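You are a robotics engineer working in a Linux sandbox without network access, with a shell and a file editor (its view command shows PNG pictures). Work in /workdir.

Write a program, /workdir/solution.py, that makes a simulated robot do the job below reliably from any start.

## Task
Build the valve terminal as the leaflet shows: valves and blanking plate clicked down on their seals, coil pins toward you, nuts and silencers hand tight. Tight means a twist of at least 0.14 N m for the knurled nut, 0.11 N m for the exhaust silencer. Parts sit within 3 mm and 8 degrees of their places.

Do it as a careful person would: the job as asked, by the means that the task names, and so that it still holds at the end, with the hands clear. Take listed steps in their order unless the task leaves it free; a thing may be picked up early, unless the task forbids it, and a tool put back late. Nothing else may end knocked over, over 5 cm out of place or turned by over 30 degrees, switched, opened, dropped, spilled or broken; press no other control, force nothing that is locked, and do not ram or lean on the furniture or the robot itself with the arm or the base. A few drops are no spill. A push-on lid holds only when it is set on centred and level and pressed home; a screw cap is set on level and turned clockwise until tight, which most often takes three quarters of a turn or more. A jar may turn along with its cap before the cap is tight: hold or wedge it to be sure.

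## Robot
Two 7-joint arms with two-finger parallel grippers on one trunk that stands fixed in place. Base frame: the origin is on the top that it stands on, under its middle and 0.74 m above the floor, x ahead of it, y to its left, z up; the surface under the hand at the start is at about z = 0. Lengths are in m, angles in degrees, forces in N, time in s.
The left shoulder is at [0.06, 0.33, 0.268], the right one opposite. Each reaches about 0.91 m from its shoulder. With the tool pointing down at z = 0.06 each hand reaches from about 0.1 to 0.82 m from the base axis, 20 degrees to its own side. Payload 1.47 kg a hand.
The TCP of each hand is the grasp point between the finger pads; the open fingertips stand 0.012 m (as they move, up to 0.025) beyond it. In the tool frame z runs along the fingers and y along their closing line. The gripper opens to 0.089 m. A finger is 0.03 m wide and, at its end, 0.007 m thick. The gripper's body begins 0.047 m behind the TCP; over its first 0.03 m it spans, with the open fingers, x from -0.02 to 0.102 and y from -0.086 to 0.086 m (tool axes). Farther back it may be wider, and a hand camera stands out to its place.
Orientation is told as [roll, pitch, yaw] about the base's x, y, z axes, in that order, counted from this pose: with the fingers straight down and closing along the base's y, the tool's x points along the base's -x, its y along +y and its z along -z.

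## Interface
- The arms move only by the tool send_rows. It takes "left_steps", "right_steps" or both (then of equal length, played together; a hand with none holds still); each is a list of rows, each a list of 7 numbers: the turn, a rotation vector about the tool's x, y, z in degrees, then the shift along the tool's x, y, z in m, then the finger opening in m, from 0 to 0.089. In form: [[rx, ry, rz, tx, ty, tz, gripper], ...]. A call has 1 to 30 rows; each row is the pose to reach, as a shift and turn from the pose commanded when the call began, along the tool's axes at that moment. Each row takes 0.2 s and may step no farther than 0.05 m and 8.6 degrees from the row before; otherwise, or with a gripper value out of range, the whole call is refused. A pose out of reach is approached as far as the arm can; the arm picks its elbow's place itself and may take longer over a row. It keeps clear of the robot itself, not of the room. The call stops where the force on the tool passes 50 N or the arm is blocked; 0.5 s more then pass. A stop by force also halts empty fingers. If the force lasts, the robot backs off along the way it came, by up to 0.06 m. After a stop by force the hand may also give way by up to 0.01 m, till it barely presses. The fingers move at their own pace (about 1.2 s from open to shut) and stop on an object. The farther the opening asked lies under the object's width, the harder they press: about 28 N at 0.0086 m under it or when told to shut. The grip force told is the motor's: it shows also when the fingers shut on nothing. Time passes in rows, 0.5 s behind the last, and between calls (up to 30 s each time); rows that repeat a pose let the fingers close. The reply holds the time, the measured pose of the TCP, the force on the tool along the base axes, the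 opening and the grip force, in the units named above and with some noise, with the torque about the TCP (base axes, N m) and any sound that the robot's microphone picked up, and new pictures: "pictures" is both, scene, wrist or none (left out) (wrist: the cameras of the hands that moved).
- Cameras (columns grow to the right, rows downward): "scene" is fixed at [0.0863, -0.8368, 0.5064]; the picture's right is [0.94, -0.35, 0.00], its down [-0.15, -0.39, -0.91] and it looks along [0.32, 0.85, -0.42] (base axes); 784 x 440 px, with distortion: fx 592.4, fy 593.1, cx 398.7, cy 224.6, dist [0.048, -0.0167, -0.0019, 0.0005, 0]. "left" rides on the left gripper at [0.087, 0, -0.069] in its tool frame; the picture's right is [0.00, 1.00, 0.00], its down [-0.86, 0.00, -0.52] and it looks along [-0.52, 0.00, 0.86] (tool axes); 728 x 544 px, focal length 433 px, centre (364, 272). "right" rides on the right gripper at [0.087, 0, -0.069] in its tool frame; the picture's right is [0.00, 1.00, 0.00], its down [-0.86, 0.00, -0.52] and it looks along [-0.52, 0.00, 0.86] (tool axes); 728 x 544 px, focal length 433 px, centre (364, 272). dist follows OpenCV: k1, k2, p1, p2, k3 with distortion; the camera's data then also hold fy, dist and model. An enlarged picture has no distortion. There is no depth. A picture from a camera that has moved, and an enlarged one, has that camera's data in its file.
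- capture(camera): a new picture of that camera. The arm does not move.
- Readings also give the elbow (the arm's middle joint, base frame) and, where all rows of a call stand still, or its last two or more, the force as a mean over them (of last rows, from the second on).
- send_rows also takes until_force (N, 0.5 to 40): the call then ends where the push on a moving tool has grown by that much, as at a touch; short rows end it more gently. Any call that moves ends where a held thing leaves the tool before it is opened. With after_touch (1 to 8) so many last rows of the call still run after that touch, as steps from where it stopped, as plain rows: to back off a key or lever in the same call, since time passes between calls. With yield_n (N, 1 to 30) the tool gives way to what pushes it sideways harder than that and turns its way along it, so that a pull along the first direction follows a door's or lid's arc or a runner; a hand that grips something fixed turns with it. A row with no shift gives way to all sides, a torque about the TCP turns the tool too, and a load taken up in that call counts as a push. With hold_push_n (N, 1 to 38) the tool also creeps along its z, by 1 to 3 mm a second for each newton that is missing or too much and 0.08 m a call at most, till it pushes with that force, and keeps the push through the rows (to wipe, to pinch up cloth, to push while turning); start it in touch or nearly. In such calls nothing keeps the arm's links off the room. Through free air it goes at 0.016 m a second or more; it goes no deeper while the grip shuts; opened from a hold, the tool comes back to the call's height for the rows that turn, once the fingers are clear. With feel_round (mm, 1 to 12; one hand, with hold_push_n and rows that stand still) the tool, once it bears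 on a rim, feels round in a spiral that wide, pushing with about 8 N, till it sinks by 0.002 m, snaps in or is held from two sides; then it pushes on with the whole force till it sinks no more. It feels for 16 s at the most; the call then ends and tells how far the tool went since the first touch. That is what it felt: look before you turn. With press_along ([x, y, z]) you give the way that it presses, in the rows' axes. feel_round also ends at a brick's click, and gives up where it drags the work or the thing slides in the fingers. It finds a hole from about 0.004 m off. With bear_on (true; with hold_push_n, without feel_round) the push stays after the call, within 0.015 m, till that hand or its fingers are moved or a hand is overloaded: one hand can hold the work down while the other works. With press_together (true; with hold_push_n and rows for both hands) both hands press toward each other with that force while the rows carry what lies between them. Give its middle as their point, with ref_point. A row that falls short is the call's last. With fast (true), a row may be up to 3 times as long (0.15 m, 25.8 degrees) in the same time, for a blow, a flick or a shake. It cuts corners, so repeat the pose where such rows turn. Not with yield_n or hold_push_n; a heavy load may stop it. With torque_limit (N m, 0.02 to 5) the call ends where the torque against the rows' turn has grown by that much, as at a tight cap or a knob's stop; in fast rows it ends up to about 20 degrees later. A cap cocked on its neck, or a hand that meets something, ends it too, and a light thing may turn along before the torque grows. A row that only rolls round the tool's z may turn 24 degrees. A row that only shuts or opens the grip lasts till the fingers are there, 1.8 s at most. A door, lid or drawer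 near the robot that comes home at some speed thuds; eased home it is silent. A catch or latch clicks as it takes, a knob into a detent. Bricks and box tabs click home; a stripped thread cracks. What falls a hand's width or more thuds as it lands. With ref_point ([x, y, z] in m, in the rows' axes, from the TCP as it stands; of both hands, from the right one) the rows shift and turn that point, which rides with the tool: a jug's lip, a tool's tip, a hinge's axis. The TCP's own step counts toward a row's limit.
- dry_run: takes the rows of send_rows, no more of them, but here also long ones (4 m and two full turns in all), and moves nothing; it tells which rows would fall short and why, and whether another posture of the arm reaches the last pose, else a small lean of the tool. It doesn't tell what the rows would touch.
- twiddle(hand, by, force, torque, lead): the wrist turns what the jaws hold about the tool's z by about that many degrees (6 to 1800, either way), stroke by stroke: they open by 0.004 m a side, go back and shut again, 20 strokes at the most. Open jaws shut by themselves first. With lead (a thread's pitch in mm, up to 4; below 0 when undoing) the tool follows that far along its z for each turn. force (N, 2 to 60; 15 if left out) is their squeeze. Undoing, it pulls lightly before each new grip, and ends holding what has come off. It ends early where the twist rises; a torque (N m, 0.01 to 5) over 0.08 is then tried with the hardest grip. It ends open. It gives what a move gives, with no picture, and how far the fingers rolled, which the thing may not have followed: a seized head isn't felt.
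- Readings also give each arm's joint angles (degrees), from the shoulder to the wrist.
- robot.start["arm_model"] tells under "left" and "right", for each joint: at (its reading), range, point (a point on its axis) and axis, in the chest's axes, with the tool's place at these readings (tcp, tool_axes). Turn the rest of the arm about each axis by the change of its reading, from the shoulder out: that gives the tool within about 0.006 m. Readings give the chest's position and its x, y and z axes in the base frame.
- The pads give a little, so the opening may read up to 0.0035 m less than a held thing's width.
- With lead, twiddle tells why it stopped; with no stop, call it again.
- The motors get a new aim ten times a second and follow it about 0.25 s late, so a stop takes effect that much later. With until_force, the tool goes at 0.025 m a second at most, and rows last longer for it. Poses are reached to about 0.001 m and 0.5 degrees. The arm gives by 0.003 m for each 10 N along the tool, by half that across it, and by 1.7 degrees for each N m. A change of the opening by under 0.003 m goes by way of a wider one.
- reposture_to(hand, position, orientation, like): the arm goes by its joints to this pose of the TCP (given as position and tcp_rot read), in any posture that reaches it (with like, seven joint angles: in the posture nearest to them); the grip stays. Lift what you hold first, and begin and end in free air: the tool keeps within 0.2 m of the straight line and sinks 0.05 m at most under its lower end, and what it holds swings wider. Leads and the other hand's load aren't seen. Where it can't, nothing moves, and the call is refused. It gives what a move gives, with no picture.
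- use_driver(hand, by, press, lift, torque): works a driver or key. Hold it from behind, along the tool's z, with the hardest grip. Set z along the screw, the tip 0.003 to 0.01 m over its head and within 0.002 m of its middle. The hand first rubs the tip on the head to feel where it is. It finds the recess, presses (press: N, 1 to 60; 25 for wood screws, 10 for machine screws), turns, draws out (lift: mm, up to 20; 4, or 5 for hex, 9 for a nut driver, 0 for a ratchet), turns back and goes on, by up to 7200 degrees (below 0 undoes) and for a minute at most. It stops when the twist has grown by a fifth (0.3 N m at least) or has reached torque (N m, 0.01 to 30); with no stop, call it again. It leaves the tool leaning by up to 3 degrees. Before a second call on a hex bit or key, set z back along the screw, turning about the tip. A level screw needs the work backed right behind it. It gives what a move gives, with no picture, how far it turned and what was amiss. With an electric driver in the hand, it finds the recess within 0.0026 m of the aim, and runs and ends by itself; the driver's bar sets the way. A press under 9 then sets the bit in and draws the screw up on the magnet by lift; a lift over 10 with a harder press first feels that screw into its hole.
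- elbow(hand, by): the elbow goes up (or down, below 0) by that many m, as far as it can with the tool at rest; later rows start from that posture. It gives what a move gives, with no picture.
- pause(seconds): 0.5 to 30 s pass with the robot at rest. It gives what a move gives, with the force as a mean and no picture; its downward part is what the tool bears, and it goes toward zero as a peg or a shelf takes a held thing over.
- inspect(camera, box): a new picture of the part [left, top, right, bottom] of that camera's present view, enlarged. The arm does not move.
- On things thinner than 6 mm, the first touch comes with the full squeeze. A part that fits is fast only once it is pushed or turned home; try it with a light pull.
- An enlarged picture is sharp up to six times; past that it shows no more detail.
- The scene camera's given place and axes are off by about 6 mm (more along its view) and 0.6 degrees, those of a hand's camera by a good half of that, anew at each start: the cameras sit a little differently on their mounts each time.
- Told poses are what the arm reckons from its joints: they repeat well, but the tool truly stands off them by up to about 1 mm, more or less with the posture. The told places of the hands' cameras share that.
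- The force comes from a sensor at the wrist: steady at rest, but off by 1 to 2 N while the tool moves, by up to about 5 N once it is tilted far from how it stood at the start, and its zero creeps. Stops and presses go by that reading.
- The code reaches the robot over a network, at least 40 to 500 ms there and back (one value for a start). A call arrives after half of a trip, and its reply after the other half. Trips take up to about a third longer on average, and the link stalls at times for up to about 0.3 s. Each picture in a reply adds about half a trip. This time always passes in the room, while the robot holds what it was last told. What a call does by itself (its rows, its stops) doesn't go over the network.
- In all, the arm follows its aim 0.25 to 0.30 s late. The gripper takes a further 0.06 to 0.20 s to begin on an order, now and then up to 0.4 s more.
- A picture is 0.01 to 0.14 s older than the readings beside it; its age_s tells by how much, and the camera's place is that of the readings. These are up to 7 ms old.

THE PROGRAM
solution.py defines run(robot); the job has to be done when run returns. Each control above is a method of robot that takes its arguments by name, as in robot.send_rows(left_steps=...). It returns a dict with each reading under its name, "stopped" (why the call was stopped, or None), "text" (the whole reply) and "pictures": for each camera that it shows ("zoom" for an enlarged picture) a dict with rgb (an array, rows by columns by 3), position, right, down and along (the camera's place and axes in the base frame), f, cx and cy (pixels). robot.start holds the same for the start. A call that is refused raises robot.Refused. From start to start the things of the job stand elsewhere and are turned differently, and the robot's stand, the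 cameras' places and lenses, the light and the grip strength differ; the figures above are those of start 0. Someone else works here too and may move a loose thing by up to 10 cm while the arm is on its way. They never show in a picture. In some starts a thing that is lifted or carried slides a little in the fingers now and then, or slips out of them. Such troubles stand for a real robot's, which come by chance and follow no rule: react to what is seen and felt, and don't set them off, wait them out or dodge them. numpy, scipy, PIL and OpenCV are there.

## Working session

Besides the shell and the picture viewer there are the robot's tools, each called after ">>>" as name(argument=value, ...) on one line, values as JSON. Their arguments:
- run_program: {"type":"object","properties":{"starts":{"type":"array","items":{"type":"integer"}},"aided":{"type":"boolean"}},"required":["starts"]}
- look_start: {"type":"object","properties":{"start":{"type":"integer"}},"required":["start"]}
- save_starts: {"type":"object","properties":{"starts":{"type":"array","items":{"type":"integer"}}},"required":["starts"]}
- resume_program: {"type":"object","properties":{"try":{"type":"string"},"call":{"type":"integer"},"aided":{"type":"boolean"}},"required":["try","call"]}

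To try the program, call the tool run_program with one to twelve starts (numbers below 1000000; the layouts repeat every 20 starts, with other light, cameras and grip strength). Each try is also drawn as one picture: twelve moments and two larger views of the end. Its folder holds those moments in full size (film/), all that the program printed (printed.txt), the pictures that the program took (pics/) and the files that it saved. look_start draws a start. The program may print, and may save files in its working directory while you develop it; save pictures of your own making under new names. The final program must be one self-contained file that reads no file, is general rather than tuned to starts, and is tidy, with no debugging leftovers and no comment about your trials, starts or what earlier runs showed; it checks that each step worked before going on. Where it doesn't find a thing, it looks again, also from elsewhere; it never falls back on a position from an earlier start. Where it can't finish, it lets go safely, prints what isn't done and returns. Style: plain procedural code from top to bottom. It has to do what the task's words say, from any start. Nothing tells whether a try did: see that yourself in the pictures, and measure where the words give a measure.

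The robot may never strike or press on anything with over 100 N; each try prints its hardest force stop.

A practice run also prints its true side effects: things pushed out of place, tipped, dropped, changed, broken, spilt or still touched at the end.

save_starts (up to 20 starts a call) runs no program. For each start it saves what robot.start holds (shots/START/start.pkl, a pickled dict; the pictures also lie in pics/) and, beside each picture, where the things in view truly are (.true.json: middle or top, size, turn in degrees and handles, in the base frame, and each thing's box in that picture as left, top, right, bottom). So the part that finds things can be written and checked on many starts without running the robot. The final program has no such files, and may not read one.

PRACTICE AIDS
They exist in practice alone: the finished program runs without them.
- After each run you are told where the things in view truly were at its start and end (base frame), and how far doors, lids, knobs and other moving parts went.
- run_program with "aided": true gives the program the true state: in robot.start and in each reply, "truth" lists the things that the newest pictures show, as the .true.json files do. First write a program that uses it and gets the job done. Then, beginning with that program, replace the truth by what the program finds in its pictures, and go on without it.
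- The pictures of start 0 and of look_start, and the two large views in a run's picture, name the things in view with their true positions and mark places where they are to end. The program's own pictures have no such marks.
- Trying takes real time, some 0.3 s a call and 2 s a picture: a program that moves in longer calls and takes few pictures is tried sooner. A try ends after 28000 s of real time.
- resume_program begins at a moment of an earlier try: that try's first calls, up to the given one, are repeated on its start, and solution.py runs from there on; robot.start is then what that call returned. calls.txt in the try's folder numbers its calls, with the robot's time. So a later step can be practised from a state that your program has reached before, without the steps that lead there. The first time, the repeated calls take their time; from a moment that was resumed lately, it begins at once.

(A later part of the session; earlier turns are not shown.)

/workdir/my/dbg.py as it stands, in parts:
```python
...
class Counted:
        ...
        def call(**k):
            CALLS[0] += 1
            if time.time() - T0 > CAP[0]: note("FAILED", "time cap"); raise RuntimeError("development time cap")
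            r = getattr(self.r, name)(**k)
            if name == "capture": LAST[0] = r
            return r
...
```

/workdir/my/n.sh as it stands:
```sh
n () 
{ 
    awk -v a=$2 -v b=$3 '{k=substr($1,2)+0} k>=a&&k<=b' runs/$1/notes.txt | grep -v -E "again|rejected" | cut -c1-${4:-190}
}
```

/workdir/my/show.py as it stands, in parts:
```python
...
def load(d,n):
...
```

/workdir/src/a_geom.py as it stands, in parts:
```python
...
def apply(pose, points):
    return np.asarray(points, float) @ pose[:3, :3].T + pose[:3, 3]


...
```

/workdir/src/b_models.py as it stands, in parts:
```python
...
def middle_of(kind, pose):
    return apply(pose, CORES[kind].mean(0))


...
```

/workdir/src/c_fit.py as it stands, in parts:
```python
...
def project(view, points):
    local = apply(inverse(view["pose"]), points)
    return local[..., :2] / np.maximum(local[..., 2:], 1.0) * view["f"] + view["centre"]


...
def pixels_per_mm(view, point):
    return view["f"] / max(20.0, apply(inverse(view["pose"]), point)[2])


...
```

View /workdir/runs/015_start40/film.png

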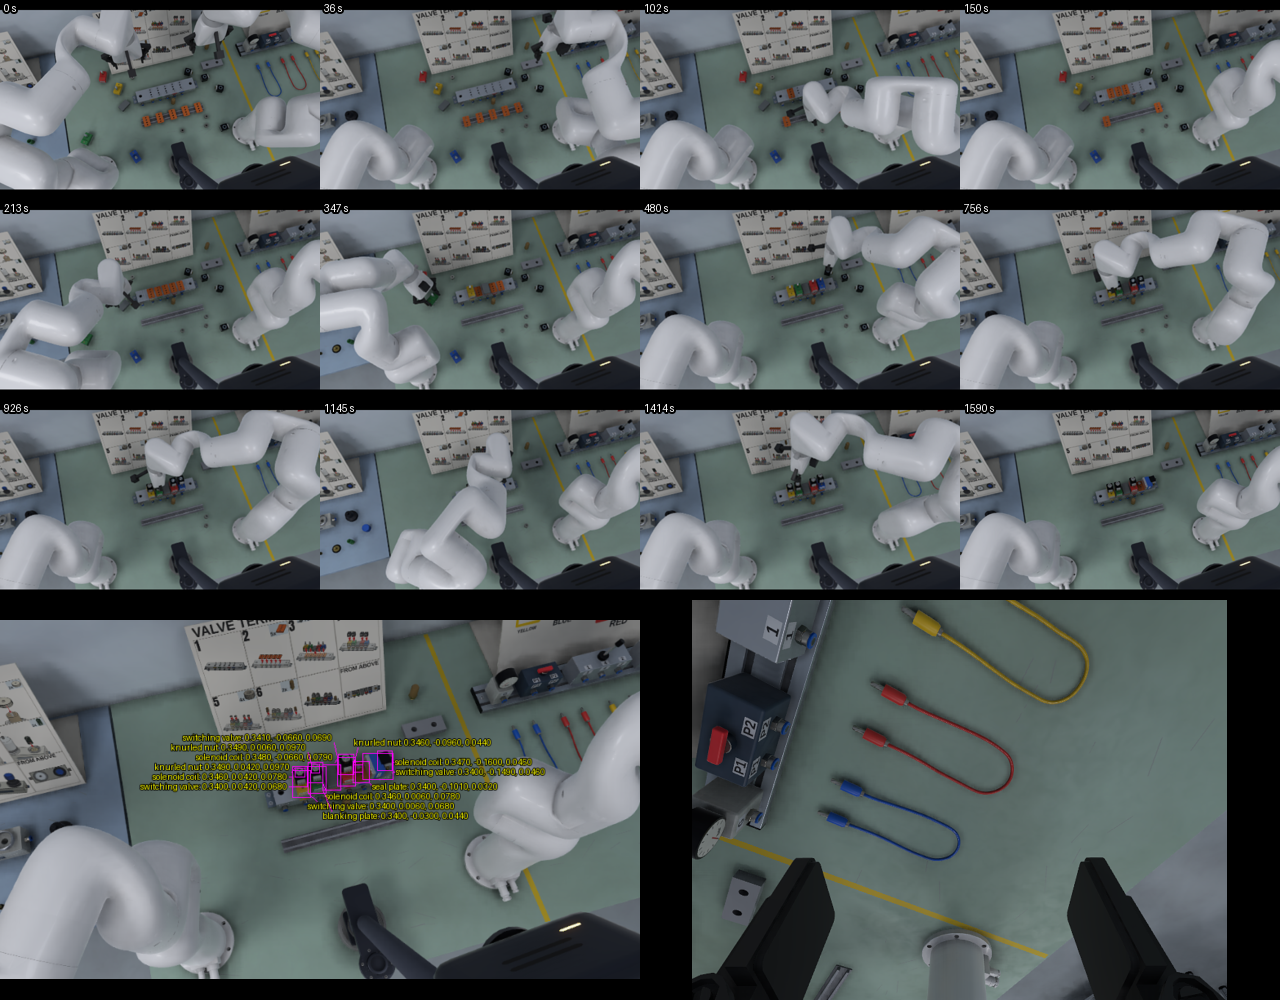

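```bash
cd /workdir && . my/n.sh; n 015_start40 251 300 200; echo ...; n 015_start40 349 385 200; cat my/crop.py; python3 my/crop.py 015_start40 519 521
```

```text
#251 marks 0.90 [-0.51 -0.95 0.61]
#251 sits 0.89 1.0 [-0.17 -0.10 -0.41] [-0.58 0.02 0.34] 
#251 ===== 9 valve blue t 407.5 real 712
#252 plan left put down 23.9 w 50 <78.2 177.7 0.0 y-160> <79.8 173.1 28.0 y110 l30> <370.6 243.3 28.0 y165 l30> <365.8 244.5 0.0 y-105> 0
#254 close look True True [0.35 -0.40 0.00] 0.42 
#257 held 0.79 1.0 change [-0.68 -0.43 -0.06] [-0.01 0.08 0.89] [0.48]
#261 held 0.75 1.0 change [3.2 -0.01 3.7] [0.00 0.72 -0.26] [0.20 0.49 0.39 0.42 0.39 0.39]
#261 off [-0.29 -0.72 24.8] [-0.20 -0.64 0.29]
#263 held 0.74 1.0 change [0.09 -0.05 0.01] [-0.00 -0.01 0.05] [0.51 0.44 0.40 0.47 0.36 0.45]
#263 off [0.47 0.19 14.4] [-0.11 -0.10 0.21]
#264 lowered [0.96 0.46 0.62] [0.30 0.00 0.70]
#268 plan left direct 5.0 w 50 <365.8 244.5 0.0 y-105> <365.8 244.5 27.8 y165> <340.4 -102.4 62.2 y-90> <340.4 -102.4 34.4 y-0> 0
#270 close look True True [-0.04 -0.13 0.00] 0.64 
#273 held 0.87 1.0 change [-0.72 -0.41 -0.02] [-0.01 -0.02 -0.12] [0.58]
#277 held 0.86 1.0 change [0.18 -0.04 -0.02] [-0.03 0.04 0.52] [0.52 0.47 0.38 0.41 0.31 0.32]
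#277 marks 0.91 [-0.93 -1.6 0.11]
#277 off [-0.59 2.1 28.6] [0.35 0.02 -0.62]
#279 held 0.72 1.0 change [-0.09 0.04 0.00] [-0.03 0.05 -0.09] [0.43 0.39 0.34 0.31 0.27 0.27]
#279 marks 0.90 [-1.00 -1.8 0.22]
#279 off [-0.08 -0.69 14.0] [-0.13 -0.33 -0.10]
#281 held 0.73 1.0 change [0.02 -0.02 -0.00] [-0.03 0.02 -0.28] [0.43 0.39 0.32 0.33 0.28 0.28]
#281 off [-0.11 -0.57 14.3] [-0.11 -0.35 0.19]
#283 held 0.71 1.0 change [-0.15 0.05 0.00] [-0.03 0.12 -0.43] [0.40 0.36 0.32 0.31 0.30 0.25]
#283 off [0.13 0.26 13.8] [0.01 -0.37 0.63]
#284 lowered [0.23 0.22 3.8] [1.0 -1.0 -2.5]
#285 felt [0.23 0.32 -0.02]
#289 marks 0.89 [-0.68 -1.4 0.06]
#289 sits 0.77 1.0 [0.33 0.35 -0.12] [0.91 -0.38 0.27] 
#289 ===== 10 coil black t 462.0 real 822
#297 plan right direct 2.0 w 28 <408.7 -163.9 0.0 y58> <408.7 -163.9 31.0 y-122> <349.6 41.5 95.4 y180> <349.6 41.5 64.4 y-0> 0
#299 close look True True [0.65 1.2 0.00] 0.38 
...
#349 marks 0.80 [-0.08 -0.05 0.03]
#349 sits 0.90 1.0 [0.07 0.54 -0.24] [0.40 0.54 0.80] 
#349 ===== 13 coil black t 574.9 real 1013
#350 plan right put down 27.3 w 28 <98.7 -234.4 0.0 y88> <99.0 -225.4 29.8 y-92 l30> <324.1 -356.3 29.8 y175 l30> <315.1 -355.4 0.0 y-5> 0
#352 close look True True [-0.03 0.78 0.00] 4.3 
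#355 held 0.94 1.0 change [-0.44 0.59 -0.01] [-0.00 0.09 -0.28] [0.58]
#359 held 0.90 1.0 change [-0.05 -0.17 1.1] [-0.02 2.9 0.21] [0.58 0.53 0.43 0.48 0.38 0.60]
#359 off [-7.2 -0.14 53.0] [-0.40 -2.9 -1.2]
#361 held 0.93 1.0 change [-0.23 0.02 -0.27] [-0.00 -1.3 -0.09] [0.57 0.52 0.48 0.60 0.40 0.60]
#361 off [0.53 0.26 42.0] [0.03 1.3 -0.12]
#362 lowered [1.5 0.39 0.20] [0.50 0.20 0.90]
#366 plan right direct 2.9 w 28 <315.1 -355.4 0.0 y-5> <315.1 -355.4 31.0 y175> <349.4 -102.5 95.4 y180> <349.4 -102.5 64.4 y-0> 23
#368 close look True True [2.9 -0.15 0.00] 0.69 
#371 held 0.96 1.0 change [-0.52 0.45 0.00] [0.00 0.01 -0.07] [0.67]
#375 held 0.96 1.0 change [0.13 0.04 3.6] [-0.05 1.9 -0.35] [0.45 0.60 0.50 0.59 0.43 0.50]
#375 marks 0.85 [-0.22 0.05 -0.15]
#375 off [-0.88 -0.21 55.9] [0.28 -1.7 0.50]
#377 held 0.94 1.0 change [-0.00 -0.01 -0.00] [-0.01 0.01 -0.11] [0.69 0.62 0.51 0.57 0.46 0.46]
#377 marks 0.85 [-0.17 -0.16 -0.08]
#377 off [0.17 -0.38 41.7] [0.12 -0.00 0.11]
#378 lowered [0.26 0.08 -2.6] [-0.10 0.30 0.40]
#382 marks 0.86 [-0.31 0.06 -0.12]
#382 sits 0.93 1.0 [0.62 -0.10 -0.13] [-0.05 0.13 -0.67] 
#382 ===== 14 nut grey t 628.1 real 1092
#!/usr/bin/env python3
# crop.py run call [call...] : crops of the three views before an "examined" note, with the flat (red) and askew (green) fits
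__name__='x'
exec(open('/workdir/my/show.py').read())
import re
rows=[]
for a in sys.argv[1:]:
    if not a.isdigit(): d='runs/'+a;continue
    n=int(a);L=[l for l in open(d+'/notes.txt') if 'examined' in l];l=min(L,key=lambda l:abs(int(l.split()[0][1:])-n));n=int(l.split()[0][1:])
    c=np.array([float(x) for x in re.search(r'\[(.*?)\]',l).group(1).split()])
    N=[m for m in sorted(int(os.path.basename(f)[1:-4]) for f in glob.glob(f'{d}/v*.pkl'))];nx=load(d,min([m for m in N if m>n],default=n))
    row=[]
    for m in [m for m in N if m<=n][-3:]:
        v=load(d,m);im=(255*(v['rgb'][:,:,::-1]/255)**.7).astype(np.uint8).copy()
        for p in nx['cell']['parts']:
            if not p['mounted']: draw(im,v,SHAPES[p['kind']],p['pose'])
        u=project(v,c);r=int(55*pixels_per_mm(v,c))
        row.append(cv2.resize(cv2.getRectSubPix(im,(2*r,2*r),tuple(map(float,u))),(220,220),interpolation=cv2.INTER_AREA))
    cv2.putText(row[0],d[9:]+' %d'%n,(2,12),0,.45,(0,255,255));rows.append(np.hstack(row))
rows+=[rows[0]*0]*(len(rows)%2)
cv2.imwrite('/workdir/my/t.png',np.vstack([np.hstack(rows[i:i+2]) for i in range(0,len(rows),2)]))
```

View /workdir/my/t.png

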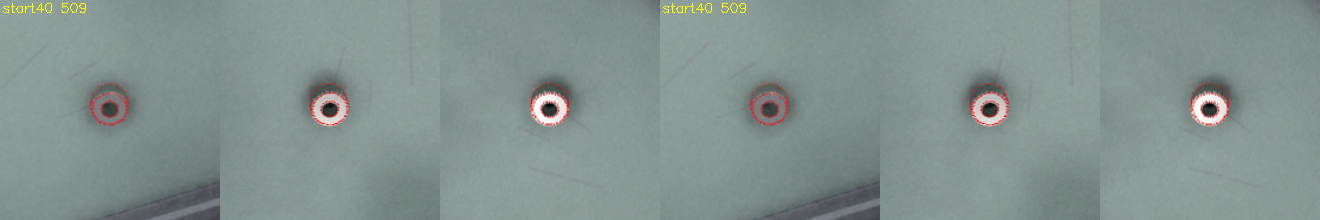

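```bash
cd /workdir && cat my/show.py && cat src/b_models.py && ls runs/015_start40/v*.pkl | tr '\n' ' ' | sed 's/runs\/015_start40\///g' | cut -c1-2500
```

```text
#!/usr/bin/env python3
# show.py run_dir call [call...]  -> my/t.png with overlays
exec(open('/workdir/my/off.py').read())
def load(d,n):
    v=pickle.load(open(f'{d}/v{n:03d}.pkl','rb'))
    N=sorted(int(os.path.basename(f)[1:-4]) for f in glob.glob(f'{d}/v*.pkl'))
    F=sorted(glob.glob(f'{d}/pics/*.png'),key=lambda f:int(os.path.basename(f).split('_')[0]))
    i=len(F)+N.index(n)-len(N)
    for j in sorted(range(len(F)),key=lambda j:abs(j-i)):
        if np.abs(np.array(json.load(open(F[j][:-4]+'.json'))['position'])*1000-v['told'][:3,3]).max()<.06: break
    v['rgb']=cv2.imread(F[j])[:,:,::-1].copy();v['file']=F[j];v['bytes']=v['rgb'].tobytes()
    v['open']=np.ones(v['rgb'].shape[:2],bool);v['fingers']=finger_shape(v['width']),v['tool'];v['open']=~outline_mask(v,[v['fingers']],3)
    c=v['cell'];c['fixed']=[(SHAPES[k],p) for k,p in c['fixed']];c['clutter']=c['clutter'].astype(float)
    return v
if __name__=='__main__':
    ims=[];d=None;plainly=False
    for a in sys.argv[1:]:
        if a=='p': plainly=True;continue
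        if not a.isdigit(): d=a if '/' in a else 'runs/'+a;continue
        v=load(d,int(a));im=(255*(v['rgb'][:,:,::-1]/255)**.75).astype(np.uint8).copy()
        for p in [] if plainly else v['cell']['parts']:
            draw(im,v,SHAPES[p['kind']],p['pose'],(0,255,0) if p['mounted'] else (0,0,255))
        cv2.putText(im,d[5:]+' '+a,(4,16),0,.55,(0,255,255));ims.append(im)
    cols=min(len(ims),3 if len(ims)!=4 else 2);ims+=[ims[0]*0]*(-len(ims)%cols)
    im=np.vstack([np.hstack(ims[i:i+cols]) for i in range(0,len(ims),cols)])
    cv2.imwrite('/workdir/my/t.png',cv2.resize(im,None,fx=.7,fy=.7,interpolation=cv2.INTER_AREA) if cols==3 else im)
PITCH = 36.0
DECK = 30.0
RACK = 10.3
PORTS = [(3.4, x, k * PITCH) for k in range(-2, 3) for x in (-6, 6)] + [(6.9, 0, y) for y in (-122, 122)]
PINS = [(x, k * PITCH) for k in range(-2, 3) for x in (-17, 17)]
PIN_HOLES = [(3, 0, x, 0, -1) for x in (-17, 17)]

SHAPES = {
    "seal": make_shape(
        [slab(-24, 24, -15, 15, 0, 4.3, 2)],
        [(radius, z, x, 0, side) for radius, x in ((3, -17), (3.4, -6), (3.4, 6), (3, 17))
         for z, side in ((4.3, 1), (0, -1))]),
    "blank": make_shape(
        [slab(-25, 25, -15, 15, 0, 9.8, 0.6), slab(-24.9, 24.9, -14.9, 14.9, 9.8, 17.6, 0.6)], PIN_HOLES),
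    "valve": make_shape(
        [slab(-25, 25, -15, 15, 0, 10, 0.6), slab(-24.9, 24.9, -14.9, 14.9, 10, 29.7, 0.6),
         np.vstack([slab(-24.7, -6.7, -14.5, 14.5, 29.7, 32), slab(-24.7, -8.7, -14.5, 14.5, 34, 34)]),
         lathe([(5, 29.7), (5, 56), (4, 57)], 9), lathe([(4, 57), (4, 64.5), (3, 66)], 9)],
        [(2.9, 34.7, -17, 0, 1)]),
    "coil": make_shape(
        [slab(-14.9, 14.9, -13.9, 13.9, 0, 26.2, 2.4), slab(-21, -14.9, -9, 9, 7.5, 23)],
        [(8.5, 26.7, 0, 0, 1), (5.4, 26.7, 0, 0, 1), (5.4, 0, 0, 0, -1)],
        plain=[slab(-26, -21, -5.5, 5.5, 12, 18)]),
    "nut": make_shape(
        [lathe([(9.3, 0.3), (9.3, 10), (8.4, 11)])], [(8.5, 11, 0, 0, 1), (4.4, 11, 0, 0, 1), (4.4, 0, 0, 0, -1)]),
    "silencer": make_shape(
        [lathe([(9.8, 16), (9.8, 49), (8, 52)]), lathe([(5, 0), (6.3, 1.5), (6.3, 10)])],
        plain=[lathe([(11, 10), (11, 16)])]),
    "manifold": make_shape(
        [slab(-28, 28, -140, 140, 0, DECK)], [(radius, DECK, x, y, 1) for radius, x, y in PORTS],
        plain=[lathe([(2.6, DECK), (2.6, 39), (1, 42)], x, y)[::4] for x, y in PINS]
        + [slab(-41, -28, y - 8, y + 8, 4, 20) for y in (-72, -36, 0, 36, 72, 122)]
        + [slab(-22, 22, -162, 162, 0, 7)], spacing=6),
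    "rack": make_shape([], plain=[slab(-16, 16, -148, 148, 0, RACK)]),
    "leaflet": make_shape([], plain=[np.vstack([slab(-2, 230, -214, 214, 0, 3), slab(165, 230, -214, 214, 3, 265)])]),
    "room": make_shape([], plain=[slab(355, 560, -700, 700, 0, 450), slab(155, 355, -700, -490, 0, 265),
                                  slab(76, 160, -640, -422, 0, 16), slab(90, 145, -640, -452, 16, 130)]),
    "robot": make_shape([], plain=[
        lathe([(50, 0), (50, 85)]), slab(-60, 72, -24, 24, 85, 123), np.vstack([circle(26, 120, -20), circle(26, 600, -160)]),
        *(lathe([(radius, 0), (radius, top)], 60, y) for radius, top in ((63, 12), (50, 330)) for y in (-330, 330))]),
}


# Points inside each part that show its colour from any side.
CORES = {kind: np.array(points, float) for kind, points in {
    "seal": list(itertools.product((-20, -11, 0, 11, 20), (-11, -6, 6, 11), (2.2,))),
    "blank": list(itertools.product((-20, -10, 0, 10, 20), (-10, 0, 10), (12, 17))),
    "valve": list(itertools.product((-20, -10, 0, 10, 20), (-10, 0, 10), (15, 25))),
    "coil": list(itertools.product((-10, 0, 10), (-10, 0, 10), (4, 13, 22))),
    "nut": circle(6.6, 10.5, sides=12),
    "silencer": list(itertools.product((-5, 5), (-5, 5), (20, 27, 33, 39, 46))),
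}.items()}
# Patches that tell a part's sides apart: a shade, whether the patch has it, and points just under its surface.
PATCHES = {
    "blank": [("dark", shade, np.vstack([circle(1.5, z, x, sides=8) for x in (-17, 17)]))
              for shade, z in ((True, 0.3), (False, 17.3))],
    "valve": [("grey", True, lathe([(3.7, 60), (3.7, 63), (2, 65.7)], 9))],
    "coil": [("dark", False, circle(7, 25.9)), ("dark", True, circle(7, 0.3)),
             ("grey", True, np.array([(x, y, z) for x in (-20.7, -19.5, -18) for y in (-8.7, -7, -2, 2, 7, 8.7)
                                      for z in (7.8, 10, 15, 20.5, 22.7)])),
             ("dark", True, np.array(list(itertools.product((-7, 0, 7), (-13.6, 13.6), (7, 13, 19)))))],
}
BLOB_SIZE = {"seal": 11, "blank": 11, "valve": 11, "coil": 10, "nut": 6, "silencer": 7}
SYMMETRY = {"seal": 180, "blank": 180, "valve": 360, "coil": 360, "nut": 1, "silencer": 1}
# The thickness of the parts that are the same either way up.
REVERSIBLE = {"seal": 4.3, "nut": 11.0}
# The ways in which each part can lie, as turns from upright.
LYING = {"seal": [], "nut": [(0, 90)], "silencer": [(0, 91)], "blank": [(90, 0), (0, 90), (180, 0)],
         "coil": [(90, 0), (-90, 0), (0, 90), (0, -90), (0, -50), (180, 0)],
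         "valve": [(90, 0), (-90, 0), (0, 90), (0, -90), (0, -134), (108, 0), (-108, 0)]}
ASKEW = [(angle * x, angle * y) for angle, ways in ((12, 3), (35, 8), (60, 8), (85, 12), (110, 12), (140, 8), (168, 3))
         for x, y, _ in circle(1, 0, sides=ways)]


def resting(kind, tilt=(0, 0), z=0.0):
    pose = turn(*tilt)
    return shift(z=z - apply(pose, SHAPES[kind]["edges"][:, :3])[:, 2].min()) @ pose


def all_rests(kind):
    return [resting(kind, tilt) for tilt in [(0, 0)] + LYING[kind]] + [shift(z=RACK)]


def middle_of(kind, pose):
    return apply(pose, CORES[kind].mean(0))


def twin(kind, pose, like):
    """Of the poses that the part's symmetry makes the same, the one that is turned least from another."""
    flips = [np.eye(4)] + ([shift(z=REVERSIBLE[kind]) @ turn(x=180)] if kind in REVERSIBLE else [])
    return min((pose @ flip @ turn(z=angle) for flip in flips for angle in range(0, 360, SYMMETRY[kind])),
               key=lambda other: angle_between(other, like))


def in_line(kind, pose, seat, height):
    """Whether a part in this pose lines up with the seat, at most so high above it."""
    pose = twin(kind, pose, seat)
    return apart(pose, seat) < 2.2 and angle_between(pose, seat) < 5.5 and -3 < (pose - seat)[2, 3] < height


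def tip_reach(width):
    """How far the fingertips stand beyond the TCP: the fingers swing on arcs."""
    return np.sqrt(54.7 ** 2 - (width / 2 - 9) ** 2) - 29.5


def gripper_boxes(width):
    """The hand as boxes in the tool frame: rows of x, y and z ranges. The fingers come first."""
    tip, pad = tip_reach(width), width / 2
    finger = [(15, pad, pad + 7, tip - 55, tip), (12, pad, pad + 12.5, tip - 55, tip - 11),
              (15, pad, pad + 17, tip - 65, tip - 39), (8, pad, pad + 32, tip - 70, tip - 50),
              (6, pad, pad + 49, tip - 90, tip - 62)]
    boxes = [[(-x, x), sorted((side * y0, side * y1)), (z0, z1)] for x, y0, y1, z0, z1 in finger for side in (-1, 1)]
    return np.array(boxes + [
        [(-26, 26), (-52, 52), (-80, -44)], [(-40, 40), (-54, 54), (-150, -80)], [(-62, 0), (-22, 22), (-127, -83)],
        [(62, 112), (-24, 24), (-105, -60)], [(0, 90), (-10, 10), (-134, -85)],
        [(-48, 48), (-48, 48), (-220, -150)], [(-55, 55), (-55, 55), (-320, -220)]], float)


def finger_shape(width):
    solids = [slab(*box.ravel()) for box in gripper_boxes(width)[:8]]
    return {"solids": solids, "planes": [planes_of(corners) for corners in solids]}

v006.pkl v008.pkl v010.pkl v012.pkl v014.pkl v016.pkl v018.pkl v021.pkl v023.pkl v025.pkl v027.pkl v029.pkl v031.pkl v034.pkl v037.pkl v041.pkl v043.pkl v048.pkl v052.pkl v055.pkl v059.pkl v061.pkl v063.pkl v065.pkl v067.pkl v072.pkl v075.pkl v078.pkl v082.pkl v084.pkl v086.pkl v088.pkl v090.pkl v095.pkl v099.pkl v102.pkl v106.pkl v108.pkl v113.pkl v116.pkl v119.pkl v123.pkl v125.pkl v130.pkl v132.pkl v134.pkl v136.pkl v139.pkl v146.pkl v148.pkl v150.pkl v152.pkl v154.pkl v156.pkl v159.pkl v162.pkl v166.pkl v168.pkl v174.pkl v177.pkl v180.pkl v184.pkl v186.pkl v188.pkl v190.pkl v192.pkl v198.pkl v201.pkl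 v204.pkl v208.pkl v210.pkl v217.pkl v220.pkl v224.pkl v226.pkl v228.pkl v233.pkl v236.pkl v239.pkl v243.pkl v245.pkl v251.pkl v254.pkl v257.pkl v261.pkl v263.pkl v270.pkl v273.pkl v277.pkl v279.pkl v281.pkl v283.pkl v289.pkl v291.pkl v293.pkl v295.pkl v299.pkl v302.pkl v306.pkl v308.pkl v313.pkl v316.pkl v319.pkl v323.pkl v325.pkl v330.pkl v333.pkl v336.pkl v340.pkl v342.pkl v349.pkl v352.pkl v355.pkl v359.pkl v361.pkl v368.pkl v371.pkl v375.pkl v377.pkl v382.pkl v384.pkl v386.pkl v388.pkl v391.pkl v394.pkl v398.pkl v400.pkl v402.pkl v416.pkl v419.pkl v422.pkl v426.pkl v428.pkl v430.pkl v432.pkl v434.pkl v448.pkl v453.pkl v456.pkl v460.pkl v462.pkl v464.pkl v466.pkl v468.pkl v481.pkl v484.pkl v487.pkl v495.pkl v499.pkl v501.pkl v503.pkl v507.pkl v509.pkl v512.pkl v515.pkl v519.pkl v521.pkl v544.pkl v546.pkl v548.pkl v551.pkl v553.pkl v555.pkl v557.pkl v559.pkl v561.pkl v564.pkl v567.pkl v590.pkl v592.pkl v594.pkl v596.pkl v598.pkl v600.pkl v602.pkl v604.pkl v606.pkl v609.pkl v612.pkl v615.pkl v619.pkl v621.pkl v628.pkl v631.pkl v635.pkl v637.pkl v639.pkl v641.pkl v665.pkl v667.pkl v669.pkl v671.pkl v673.pkl v675.pkl v677.pkl v679.pkl v681.pkl 
```

```bash
cd /workdir && cat > my/nutz.py <<'E'
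#!/usr/bin/env python3
# nutz.py run call... : enlarged crops round the nut nearest the tool's axis
__name__='x'
exec(open('/workdir/my/show.py').read())
ims=[]
for a in sys.argv[1:]:
    if not a.isdigit(): d='runs/'+a;continue
    v=load(d,int(a));im=v['rgb'][:,:,::-1].copy()
    if v['width']<21: c=apply(v['tool'],(0,0,20))
    else:
        c=min((middle_of('nut',p['pose']) for p in v['cell']['parts'] if p['kind']=='nut'),key=lambda m:np.linalg.norm(m-apply(v['tool'],(0,0,80))))
    u=project(v,c);r=int(17*pixels_per_mm(v,c))
    t=cv2.resize(cv2.getRectSubPix(im,(2*r,2*r),tuple(map(float,u))),(320,320),interpolation=cv2.INTER_CUBIC)
    t=(255*(t/255)**.7).astype(np.uint8)
    cv2.putText(t,d[9:]+' '+a,(2,12),0,.45,(0,255,255));ims.append(t)
ims+=[ims[0]*0]*(-len(ims)%4)
cv2.imwrite('/workdir/my/t.png',np.vstack([np.hstack(ims[i:i+4]) for i in range(0,len(ims),4)]))
E
python3 my/nutz.py 015_start40 419 422 453 456 512 515 628 631
```

```text
(no output)
```

View /workdir/my/t.png

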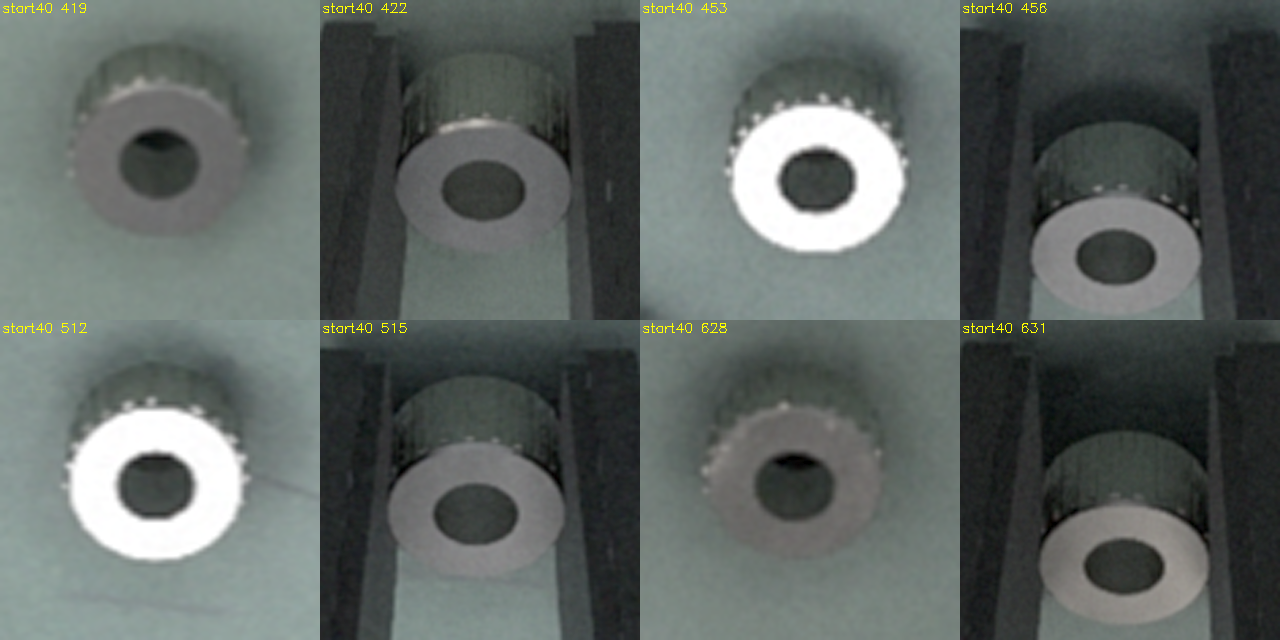

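```bash
cd /workdir && for f in runs/*/notes.txt; do awk -v f=$f '/=====/{k=$4; s=0} /held thing left|examined/{s=1} /lowered/{last=$0} /^#[0-9]+ first/{ if (s|| $3<5) print f, k, "after-drop=" s, last, $0}' $f; done | cut -c1-200 | tail -40; python3 - <<'E'
import json,glob
f=sorted(glob.glob('/workdir/shots/0/pics/*.true.json')+glob.glob('/workdir/shots/0/*.true.json'))
print(f)
t=json.load(open(f[0]))
t=t if isinstance(t,list) else t.get('things',t)
for x in t:
    if 'nut' in str(x): print(x);break
E
cat my/dbg.py; cat my/pdrop.py; cat my/build.py
```

```text
runs/012_start7/notes.txt nut after-drop=1 #489 lowered [-0.59 -0.81 8.3] [-0.10 -0.70 -0.20] #490 first 7.5 [1.2 0.20 3.1]
runs/012_start7/notes.txt silencer after-drop=1 #690 lowered [-0.79 0.68 5.1] [-1.2 -0.60 -0.20] #692 first 4.4 [-0.60 0.40 2.1]
runs/012_start8/notes.txt nut after-drop=1 #445 lowered [-0.40 -0.64 7.2] [0.10 0.60 -1.3] #447 first 5.7 [-1.0 0.30 2.8]
runs/013_start26/notes.txt silencer after-drop=0 #502 lowered [1.2 -0.25 4.8] [-0.30 -0.70 0.10] #503 first 3.5 [0.20 2.8 0.40]
runs/013_start26/notes.txt silencer after-drop=0 #526 lowered [1.8 -1.3 7.4] [0.00 -0.40 -0.30] #528 first 1.6 [-1.9 2.4 3.5]
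runs/013_start31/notes.txt silencer after-drop=0 #584 lowered [-0.60 0.49 4.9] [0.20 -0.10 0.00] #586 first 3.9 [-3.2 1.3 3.9]
runs/013_start31/notes.txt silencer after-drop=0 #614 lowered [-0.68 0.62 4.9] [0.40 -0.20 0.10] #616 first 4.2 [0.30 0.10 0.30]
runs/013_start35/notes.txt silencer after-drop=0 #649 lowered [0.62 0.34 10.6] [0.00 1.1 -1.1] #652 first 3.9 [-9.6 -4.0 2.9]
runs/013_start35/notes.txt silencer after-drop=0 #674 lowered [0.78 0.83 5.0] [0.30 1.4 -1.8] #676 first 3.7 [-1.0 4.0 3.2]
runs/015_start32/notes.txt silencer after-drop=0 #481 lowered [-0.45 -0.03 8.2] [0.00 0.30 0.50] #484 first 1.3 [0.50 4.0 2.5]
runs/015_start32/notes.txt silencer after-drop=0 #512 lowered [-1.1 -0.36 9.8] [0.40 0.90 -0.80] #515 first 3.9 [-1.8 -1.8 1.3]
runs/015_start33/notes.txt nut after-drop=1 #430 lowered [-0.15 -0.46 7.9] [0.50 0.10 0.40] #431 first 6.2 [0.30 0.50 3.3]
runs/015_start33/notes.txt silencer after-drop=0 #539 lowered [-0.56 -1.1 2.7] [0.40 -0.10 0.00] #541 first 1.5 [-0.30 2.3 2.1]
runs/015_start37/notes.txt silencer after-drop=1 #512 lowered [-0.69 0.84 4.9] [-0.80 0.30 0.20] #514 first 3.9 [-0.80 -3.8 1.3]
runs/015_start37/notes.txt silencer after-drop=0 #540 lowered [0.10 0.95 4.7] [0.30 0.20 0.10] #542 first 3.9 [-1.5 -2.7 3.5]
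runs/015_start40/notes.txt nut after-drop=1 #522 lowered [0.23 -0.08 0.41] [0.40 -0.50 0.70] #524 first 0.72 [1.3 0.00 3.1]
runs/015_start40/notes.txt nut after-drop=1 #568 lowered [1.4 1.7 -0.12] [-1.1 -0.60 0.90] #570 first 0.10 [-2.2 -1.3 3.8]
runs/015_start40/notes.txt nut after-drop=1 #642 lowered [0.51 0.02 11.5] [-0.70 -0.10 1.5] #645 first 0.81 [-0.30 -0.10 0.90]
runs/015_start41/notes.txt silencer after-drop=1 #619 lowered [0.53 0.66 4.7] [-1.5 -0.50 -0.10] #620 first 3.8 [-3.0 -2.0 1.5]
runs/015_start41/notes.txt silencer after-drop=0 #648 lowered [0.96 0.05 7.8] [-0.90 0.10 0.30] #650 first 2.1 [2.8 -1.2 0.80]
runs/015_start42/notes.txt silencer after-drop=0 #583 lowered [0.82 -0.88 10.6] [0.50 0.00 -0.10] #586 first 4.1 [-0.30 -4.6 1.9]
runs/015_start42/notes.txt silencer after-drop=0 #612 lowered [0.79 -0.25 4.7] [0.50 -0.20 -0.40] #614 first 3.6 [2.7 -2.8 1.5]
runs/015_start45/notes.txt silencer after-drop=0 #499 lowered [0.38 -0.15 4.7] [0.30 0.20 0.40] #501 first 4.0 [-3.4 1.8 4.6]
runs/015_start45/notes.txt silencer after-drop=0 #525 lowered [0.30 -0.56 9.8] [-0.10 -0.30 -1.4] #528 first 4.4 [-3.2 6.2 2.5]
runs/015_start49/notes.txt silencer after-drop=1 #538 lowered [0.30 1.3 4.4] [0.40 -0.40 1.1] #540 first 3.6 [0.00 -0.30 1.2]
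runs/015_start49/notes.txt silencer after-drop=0 #579 lowered [0.33 0.83 10.5] [-0.60 -0.90 -0.80] #582 first 4.9 [0.20 2.7 2.9]
['/workdir/shots/0/pics/000_left.true.json', '/workdir/shots/0/pics/000_right.true.json', '/workdir/shots/0/pics/000_scene.true.json']
{'name': 'knurled nut', 'centre': [0.137, -0.051, 0.006], 'size': [0.019, 0.018, 0.011], 'yaw': -52.0, 'tilt': 0, 'foot_top_z': [0.0, 0.011]}


# ---- development helpers
import pickle, time, os, sys
CALLS = [0]; CAP = [4500]
RESUME = None
def fmt(x):
    if isinstance(x, np.ndarray) and x.shape == (4, 4):
        return "<%.1f %.1f %.1f y%.0f%s>" % (*x[:3, 3], heading(x), " l%.0f" % lean(x) if lean(x) > 1 else "")
    if isinstance(x, (np.ndarray, list, tuple)):
        return "[" + " ".join(fmt(v) for v in x) + "]"
    if isinstance(x, (float, np.floating)):
        return "%.2f" % x if abs(x) < 1 else "%.1f" % x
    return str(x)
def note(*a):
    with open("notes.txt", "a") as f: print("#%d" % CALLS[0], *[fmt(x) for x in a], file=f)
def extra(r):
    return [l for l in r["text"].split("\n") if l.strip() and not l.startswith(("left_", "right_", "chest", "time_s", "left joints", "right joints")) and "stops so far" not in l]
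def trace(cell, hand, options):
    r = cell["reading"]
    with open("trace.txt", "a") as f:
        print(CALLS[0], r["time_s"], hand, fmt(tool_pose(cell, hand) @ DOWN), fmt((tool_pose(cell, hand) - cell["aim"][hand])[:3, 3]), "w", fmt(opening(cell, hand)), r[hand + "_gripper_force"], "F", fmt(r[hand + "_contact_force"]), "J", [round(j) for j in r[hand + "_joint angles"]], options, extra(r), file=f)
    e = [l for l in extra(r) if not ("until_force" in options and "as much as was asked" in l)]
    if e: note("   >", " | ".join(e)[:300])
def keep(cell, hand, view):
    pickle.dump(dict({k: v for k, v in view.items() if k in ("told", "pose", "f", "centre", "tint")}, hand=hand, tool=view["fingers"][1], width=opening(cell, hand), cell=plain(cell)), open("v%03d.pkl" % CALLS[0], "wb"))
def plain(cell):
    c = {k: v for k, v in cell.items() if k not in ("robot", "reading", "parts", "fixed", "backdrop", "before")}
    c["clutter"] = c["clutter"].astype(np.float16)
    c["parts"] = [{k: v for k, v in p.items() if k != "seen in"} for p in cell["parts"]]
    c["fixed"] = [([k for k in SHAPES if SHAPES[k] is s][0], p) for s, p in cell["fixed"]]
    return c
NAMES = {'seal': 'seal plate', 'valve': 'switching valve', 'blank': 'blanking plate', 'coil': 'solenoid coil', 'nut': 'knurled nut', 'silencer': 'exhaust silencer'}
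def truth_gap(cell, kind, pose):
    T = cell["reading"].get("truth") or []
    T = T["things"] if isinstance(T, dict) else T
    c = apply(pose, [-3 * (kind == "coil"), 0, 0])
    g = [np.r_[np.array(t["centre"][:2]), t["foot_top_z"][0]] * 1000 - c for t in T if t["name"] == NAMES[kind] and "foot_top_z" in t]
    g = [x for x in g if np.linalg.norm(x) < 25]
    return "truth" + fmt(min(g, key=np.linalg.norm)) if g else ""
def truth_near(cell, kind, place):
    T = LAST[0].get("truth") or []
    T = T["things"] if isinstance(T, dict) else T
    T = [t for t in T if t["name"] == NAMES[kind] and np.linalg.norm(np.array(t["centre"]) * 1000 - place) < 60]
    t = min(T, key=lambda t: np.linalg.norm(np.array(t["centre"]) * 1000 - place), default=None)
    return "TRUE %s y%s t%s" % ([round(x * 1000) for x in t["centre"]], t.get("yaw", -90) + 90, t.get("tilt")) if t else ""
LAST = [{}]
def checkpoint(cell, left):
    note("=====", 20 - len(left), left[0][0], left[0][1], "t", cell["reading"]["time_s"], "real %.0f" % (time.time() - T0))
    pickle.dump((plain(cell), len(left), CALLS[0]), open("cp%02d.pkl" % (20 - len(left)), "wb"))
class Counted:
    def __init__(self, robot): self.r = robot; self.Refused = robot.Refused
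    def __getattr__(self, name):
        def call(**k):
            CALLS[0] += 1
            if time.time() - T0 > CAP[0]: note("FAILED", "time cap"); raise RuntimeError("development time cap")
            r = getattr(self.r, name)(**k)
            if name == "capture": LAST[0] = r
            return r
        return call
def resume(cell, left):
    global T0
    T0 = time.time()
    cell["robot"] = Counted(cell["robot"])
    if RESUME is None:
        return left, False
    c, n, CALLS[0] = pickle.loads(RESUME)
    c["fixed"] = [(SHAPES[k], p) for k, p in c["fixed"]]; c["clutter"] = c["clutter"].astype(float)
    cell.update(c)
    cell["reading"] = cell["robot"].pause(seconds=0.5)
    return left[-n:], True
import random
RNG = random.Random()
_rows_for, _send = rows_for, send
DROP = [None]; DROPS = [0]
def rows_for(cell, hand, poses):
    r = _rows_for(cell, hand, poses)
    if DROP[0] is not None:
        for row in r[hand + "_steps"][DROP[0]:]: row[6] = min(0.089, (opening(cell, hand) + 5) / 1000)
    return r
def send(cell, hand, poses, **options):
    f, names = sys._getframe(), []
    while f: names.append(f.f_code.co_name); f = f.f_back
    carrying = cell["reading"][hand + "_gripper_force"] > 4 and opening(cell, hand) > 3 and set(options) <= {"fast"} and "set_grip" not in names
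    p = 0.25 if "pick_up" in names else 0.75 if "travel" in names and "aim" in names else 0.7 if "aim" in names else 0
    if carrying and DROPS[0] < 1 and RNG.random() < p:
        DROPS[0] += 1
        k = RNG.randrange(0, max(1, min(len(poses), 26) - 2))
        DROP[0] = k
        _send(cell, hand, (poses + poses[-1:] * 4)[:k + 4], **options)
        DROP[0] = None
        note("DROP", names[1:3], cell["aim"][hand] @ DOWN)
        _send(cell, hand, [cell["aim"][hand]] * 3)
        return False
    return _send(cell, hand, poses, **options)
_checkpoint = checkpoint
def checkpoint(cell, left):
    DROPS[0] = 0; RNG.seed(int(cell["manifold"][1, 3] * 1000) + len(left))
    _checkpoint(cell, left)
_steps = steps
def steps():
    s = _steps()
    return [s[i] for i in (0, 1, 2, 5, 6, 7, 10, 11, 14, 18, 19)]
_install = install
def install(cell, kind, colour, seat):
    done = _install(cell, kind, colour, seat)
    if not done: note("FAILED", kind, colour); print("failed", kind, colour)
    return done or kind in ("blank", "nut", "silencer") or kind == "coil" and sum(p["mounted"] for p in cell["parts"] if p["kind"] == "coil")
#!/usr/bin/env python3
# build.py            -> development build
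# build.py cpNN.pkl   -> development build that resumes from a checkpoint
# build.py final      -> clean build
import sys,glob,re,pickle
s=''.join(open(f).read().rstrip('\n')+'\n\n\n' for f in sorted(glob.glob('/workdir/src/[a-z]_*.py'))).rstrip('\n')+'\n'
a=sys.argv[1] if len(sys.argv)>1 else ''
if a=='final':
    out=[]
    for l in s.split('\n'):
        if '#dbg' in l:
            alt=l.split('#dbg')[1].strip()
            if alt: out.append(re.match(' *',l).group()+alt)
        else: out.append(l)
    s='\n'.join(out)
else:
    s+=open('/workdir/my/dbg.py').read()
    for a in sys.argv[1:]:
        if a.endswith('.py'): s+='\n'+open(a).read()
        else: b=open(a,'rb').read();s+='RESUME = %r\n'%b;print('call',pickle.loads(b)[2])
compile(s,'solution.py','exec')
open('/workdir/solution.py','w').write(s);print(len(s.split('\n')),'lines')
```

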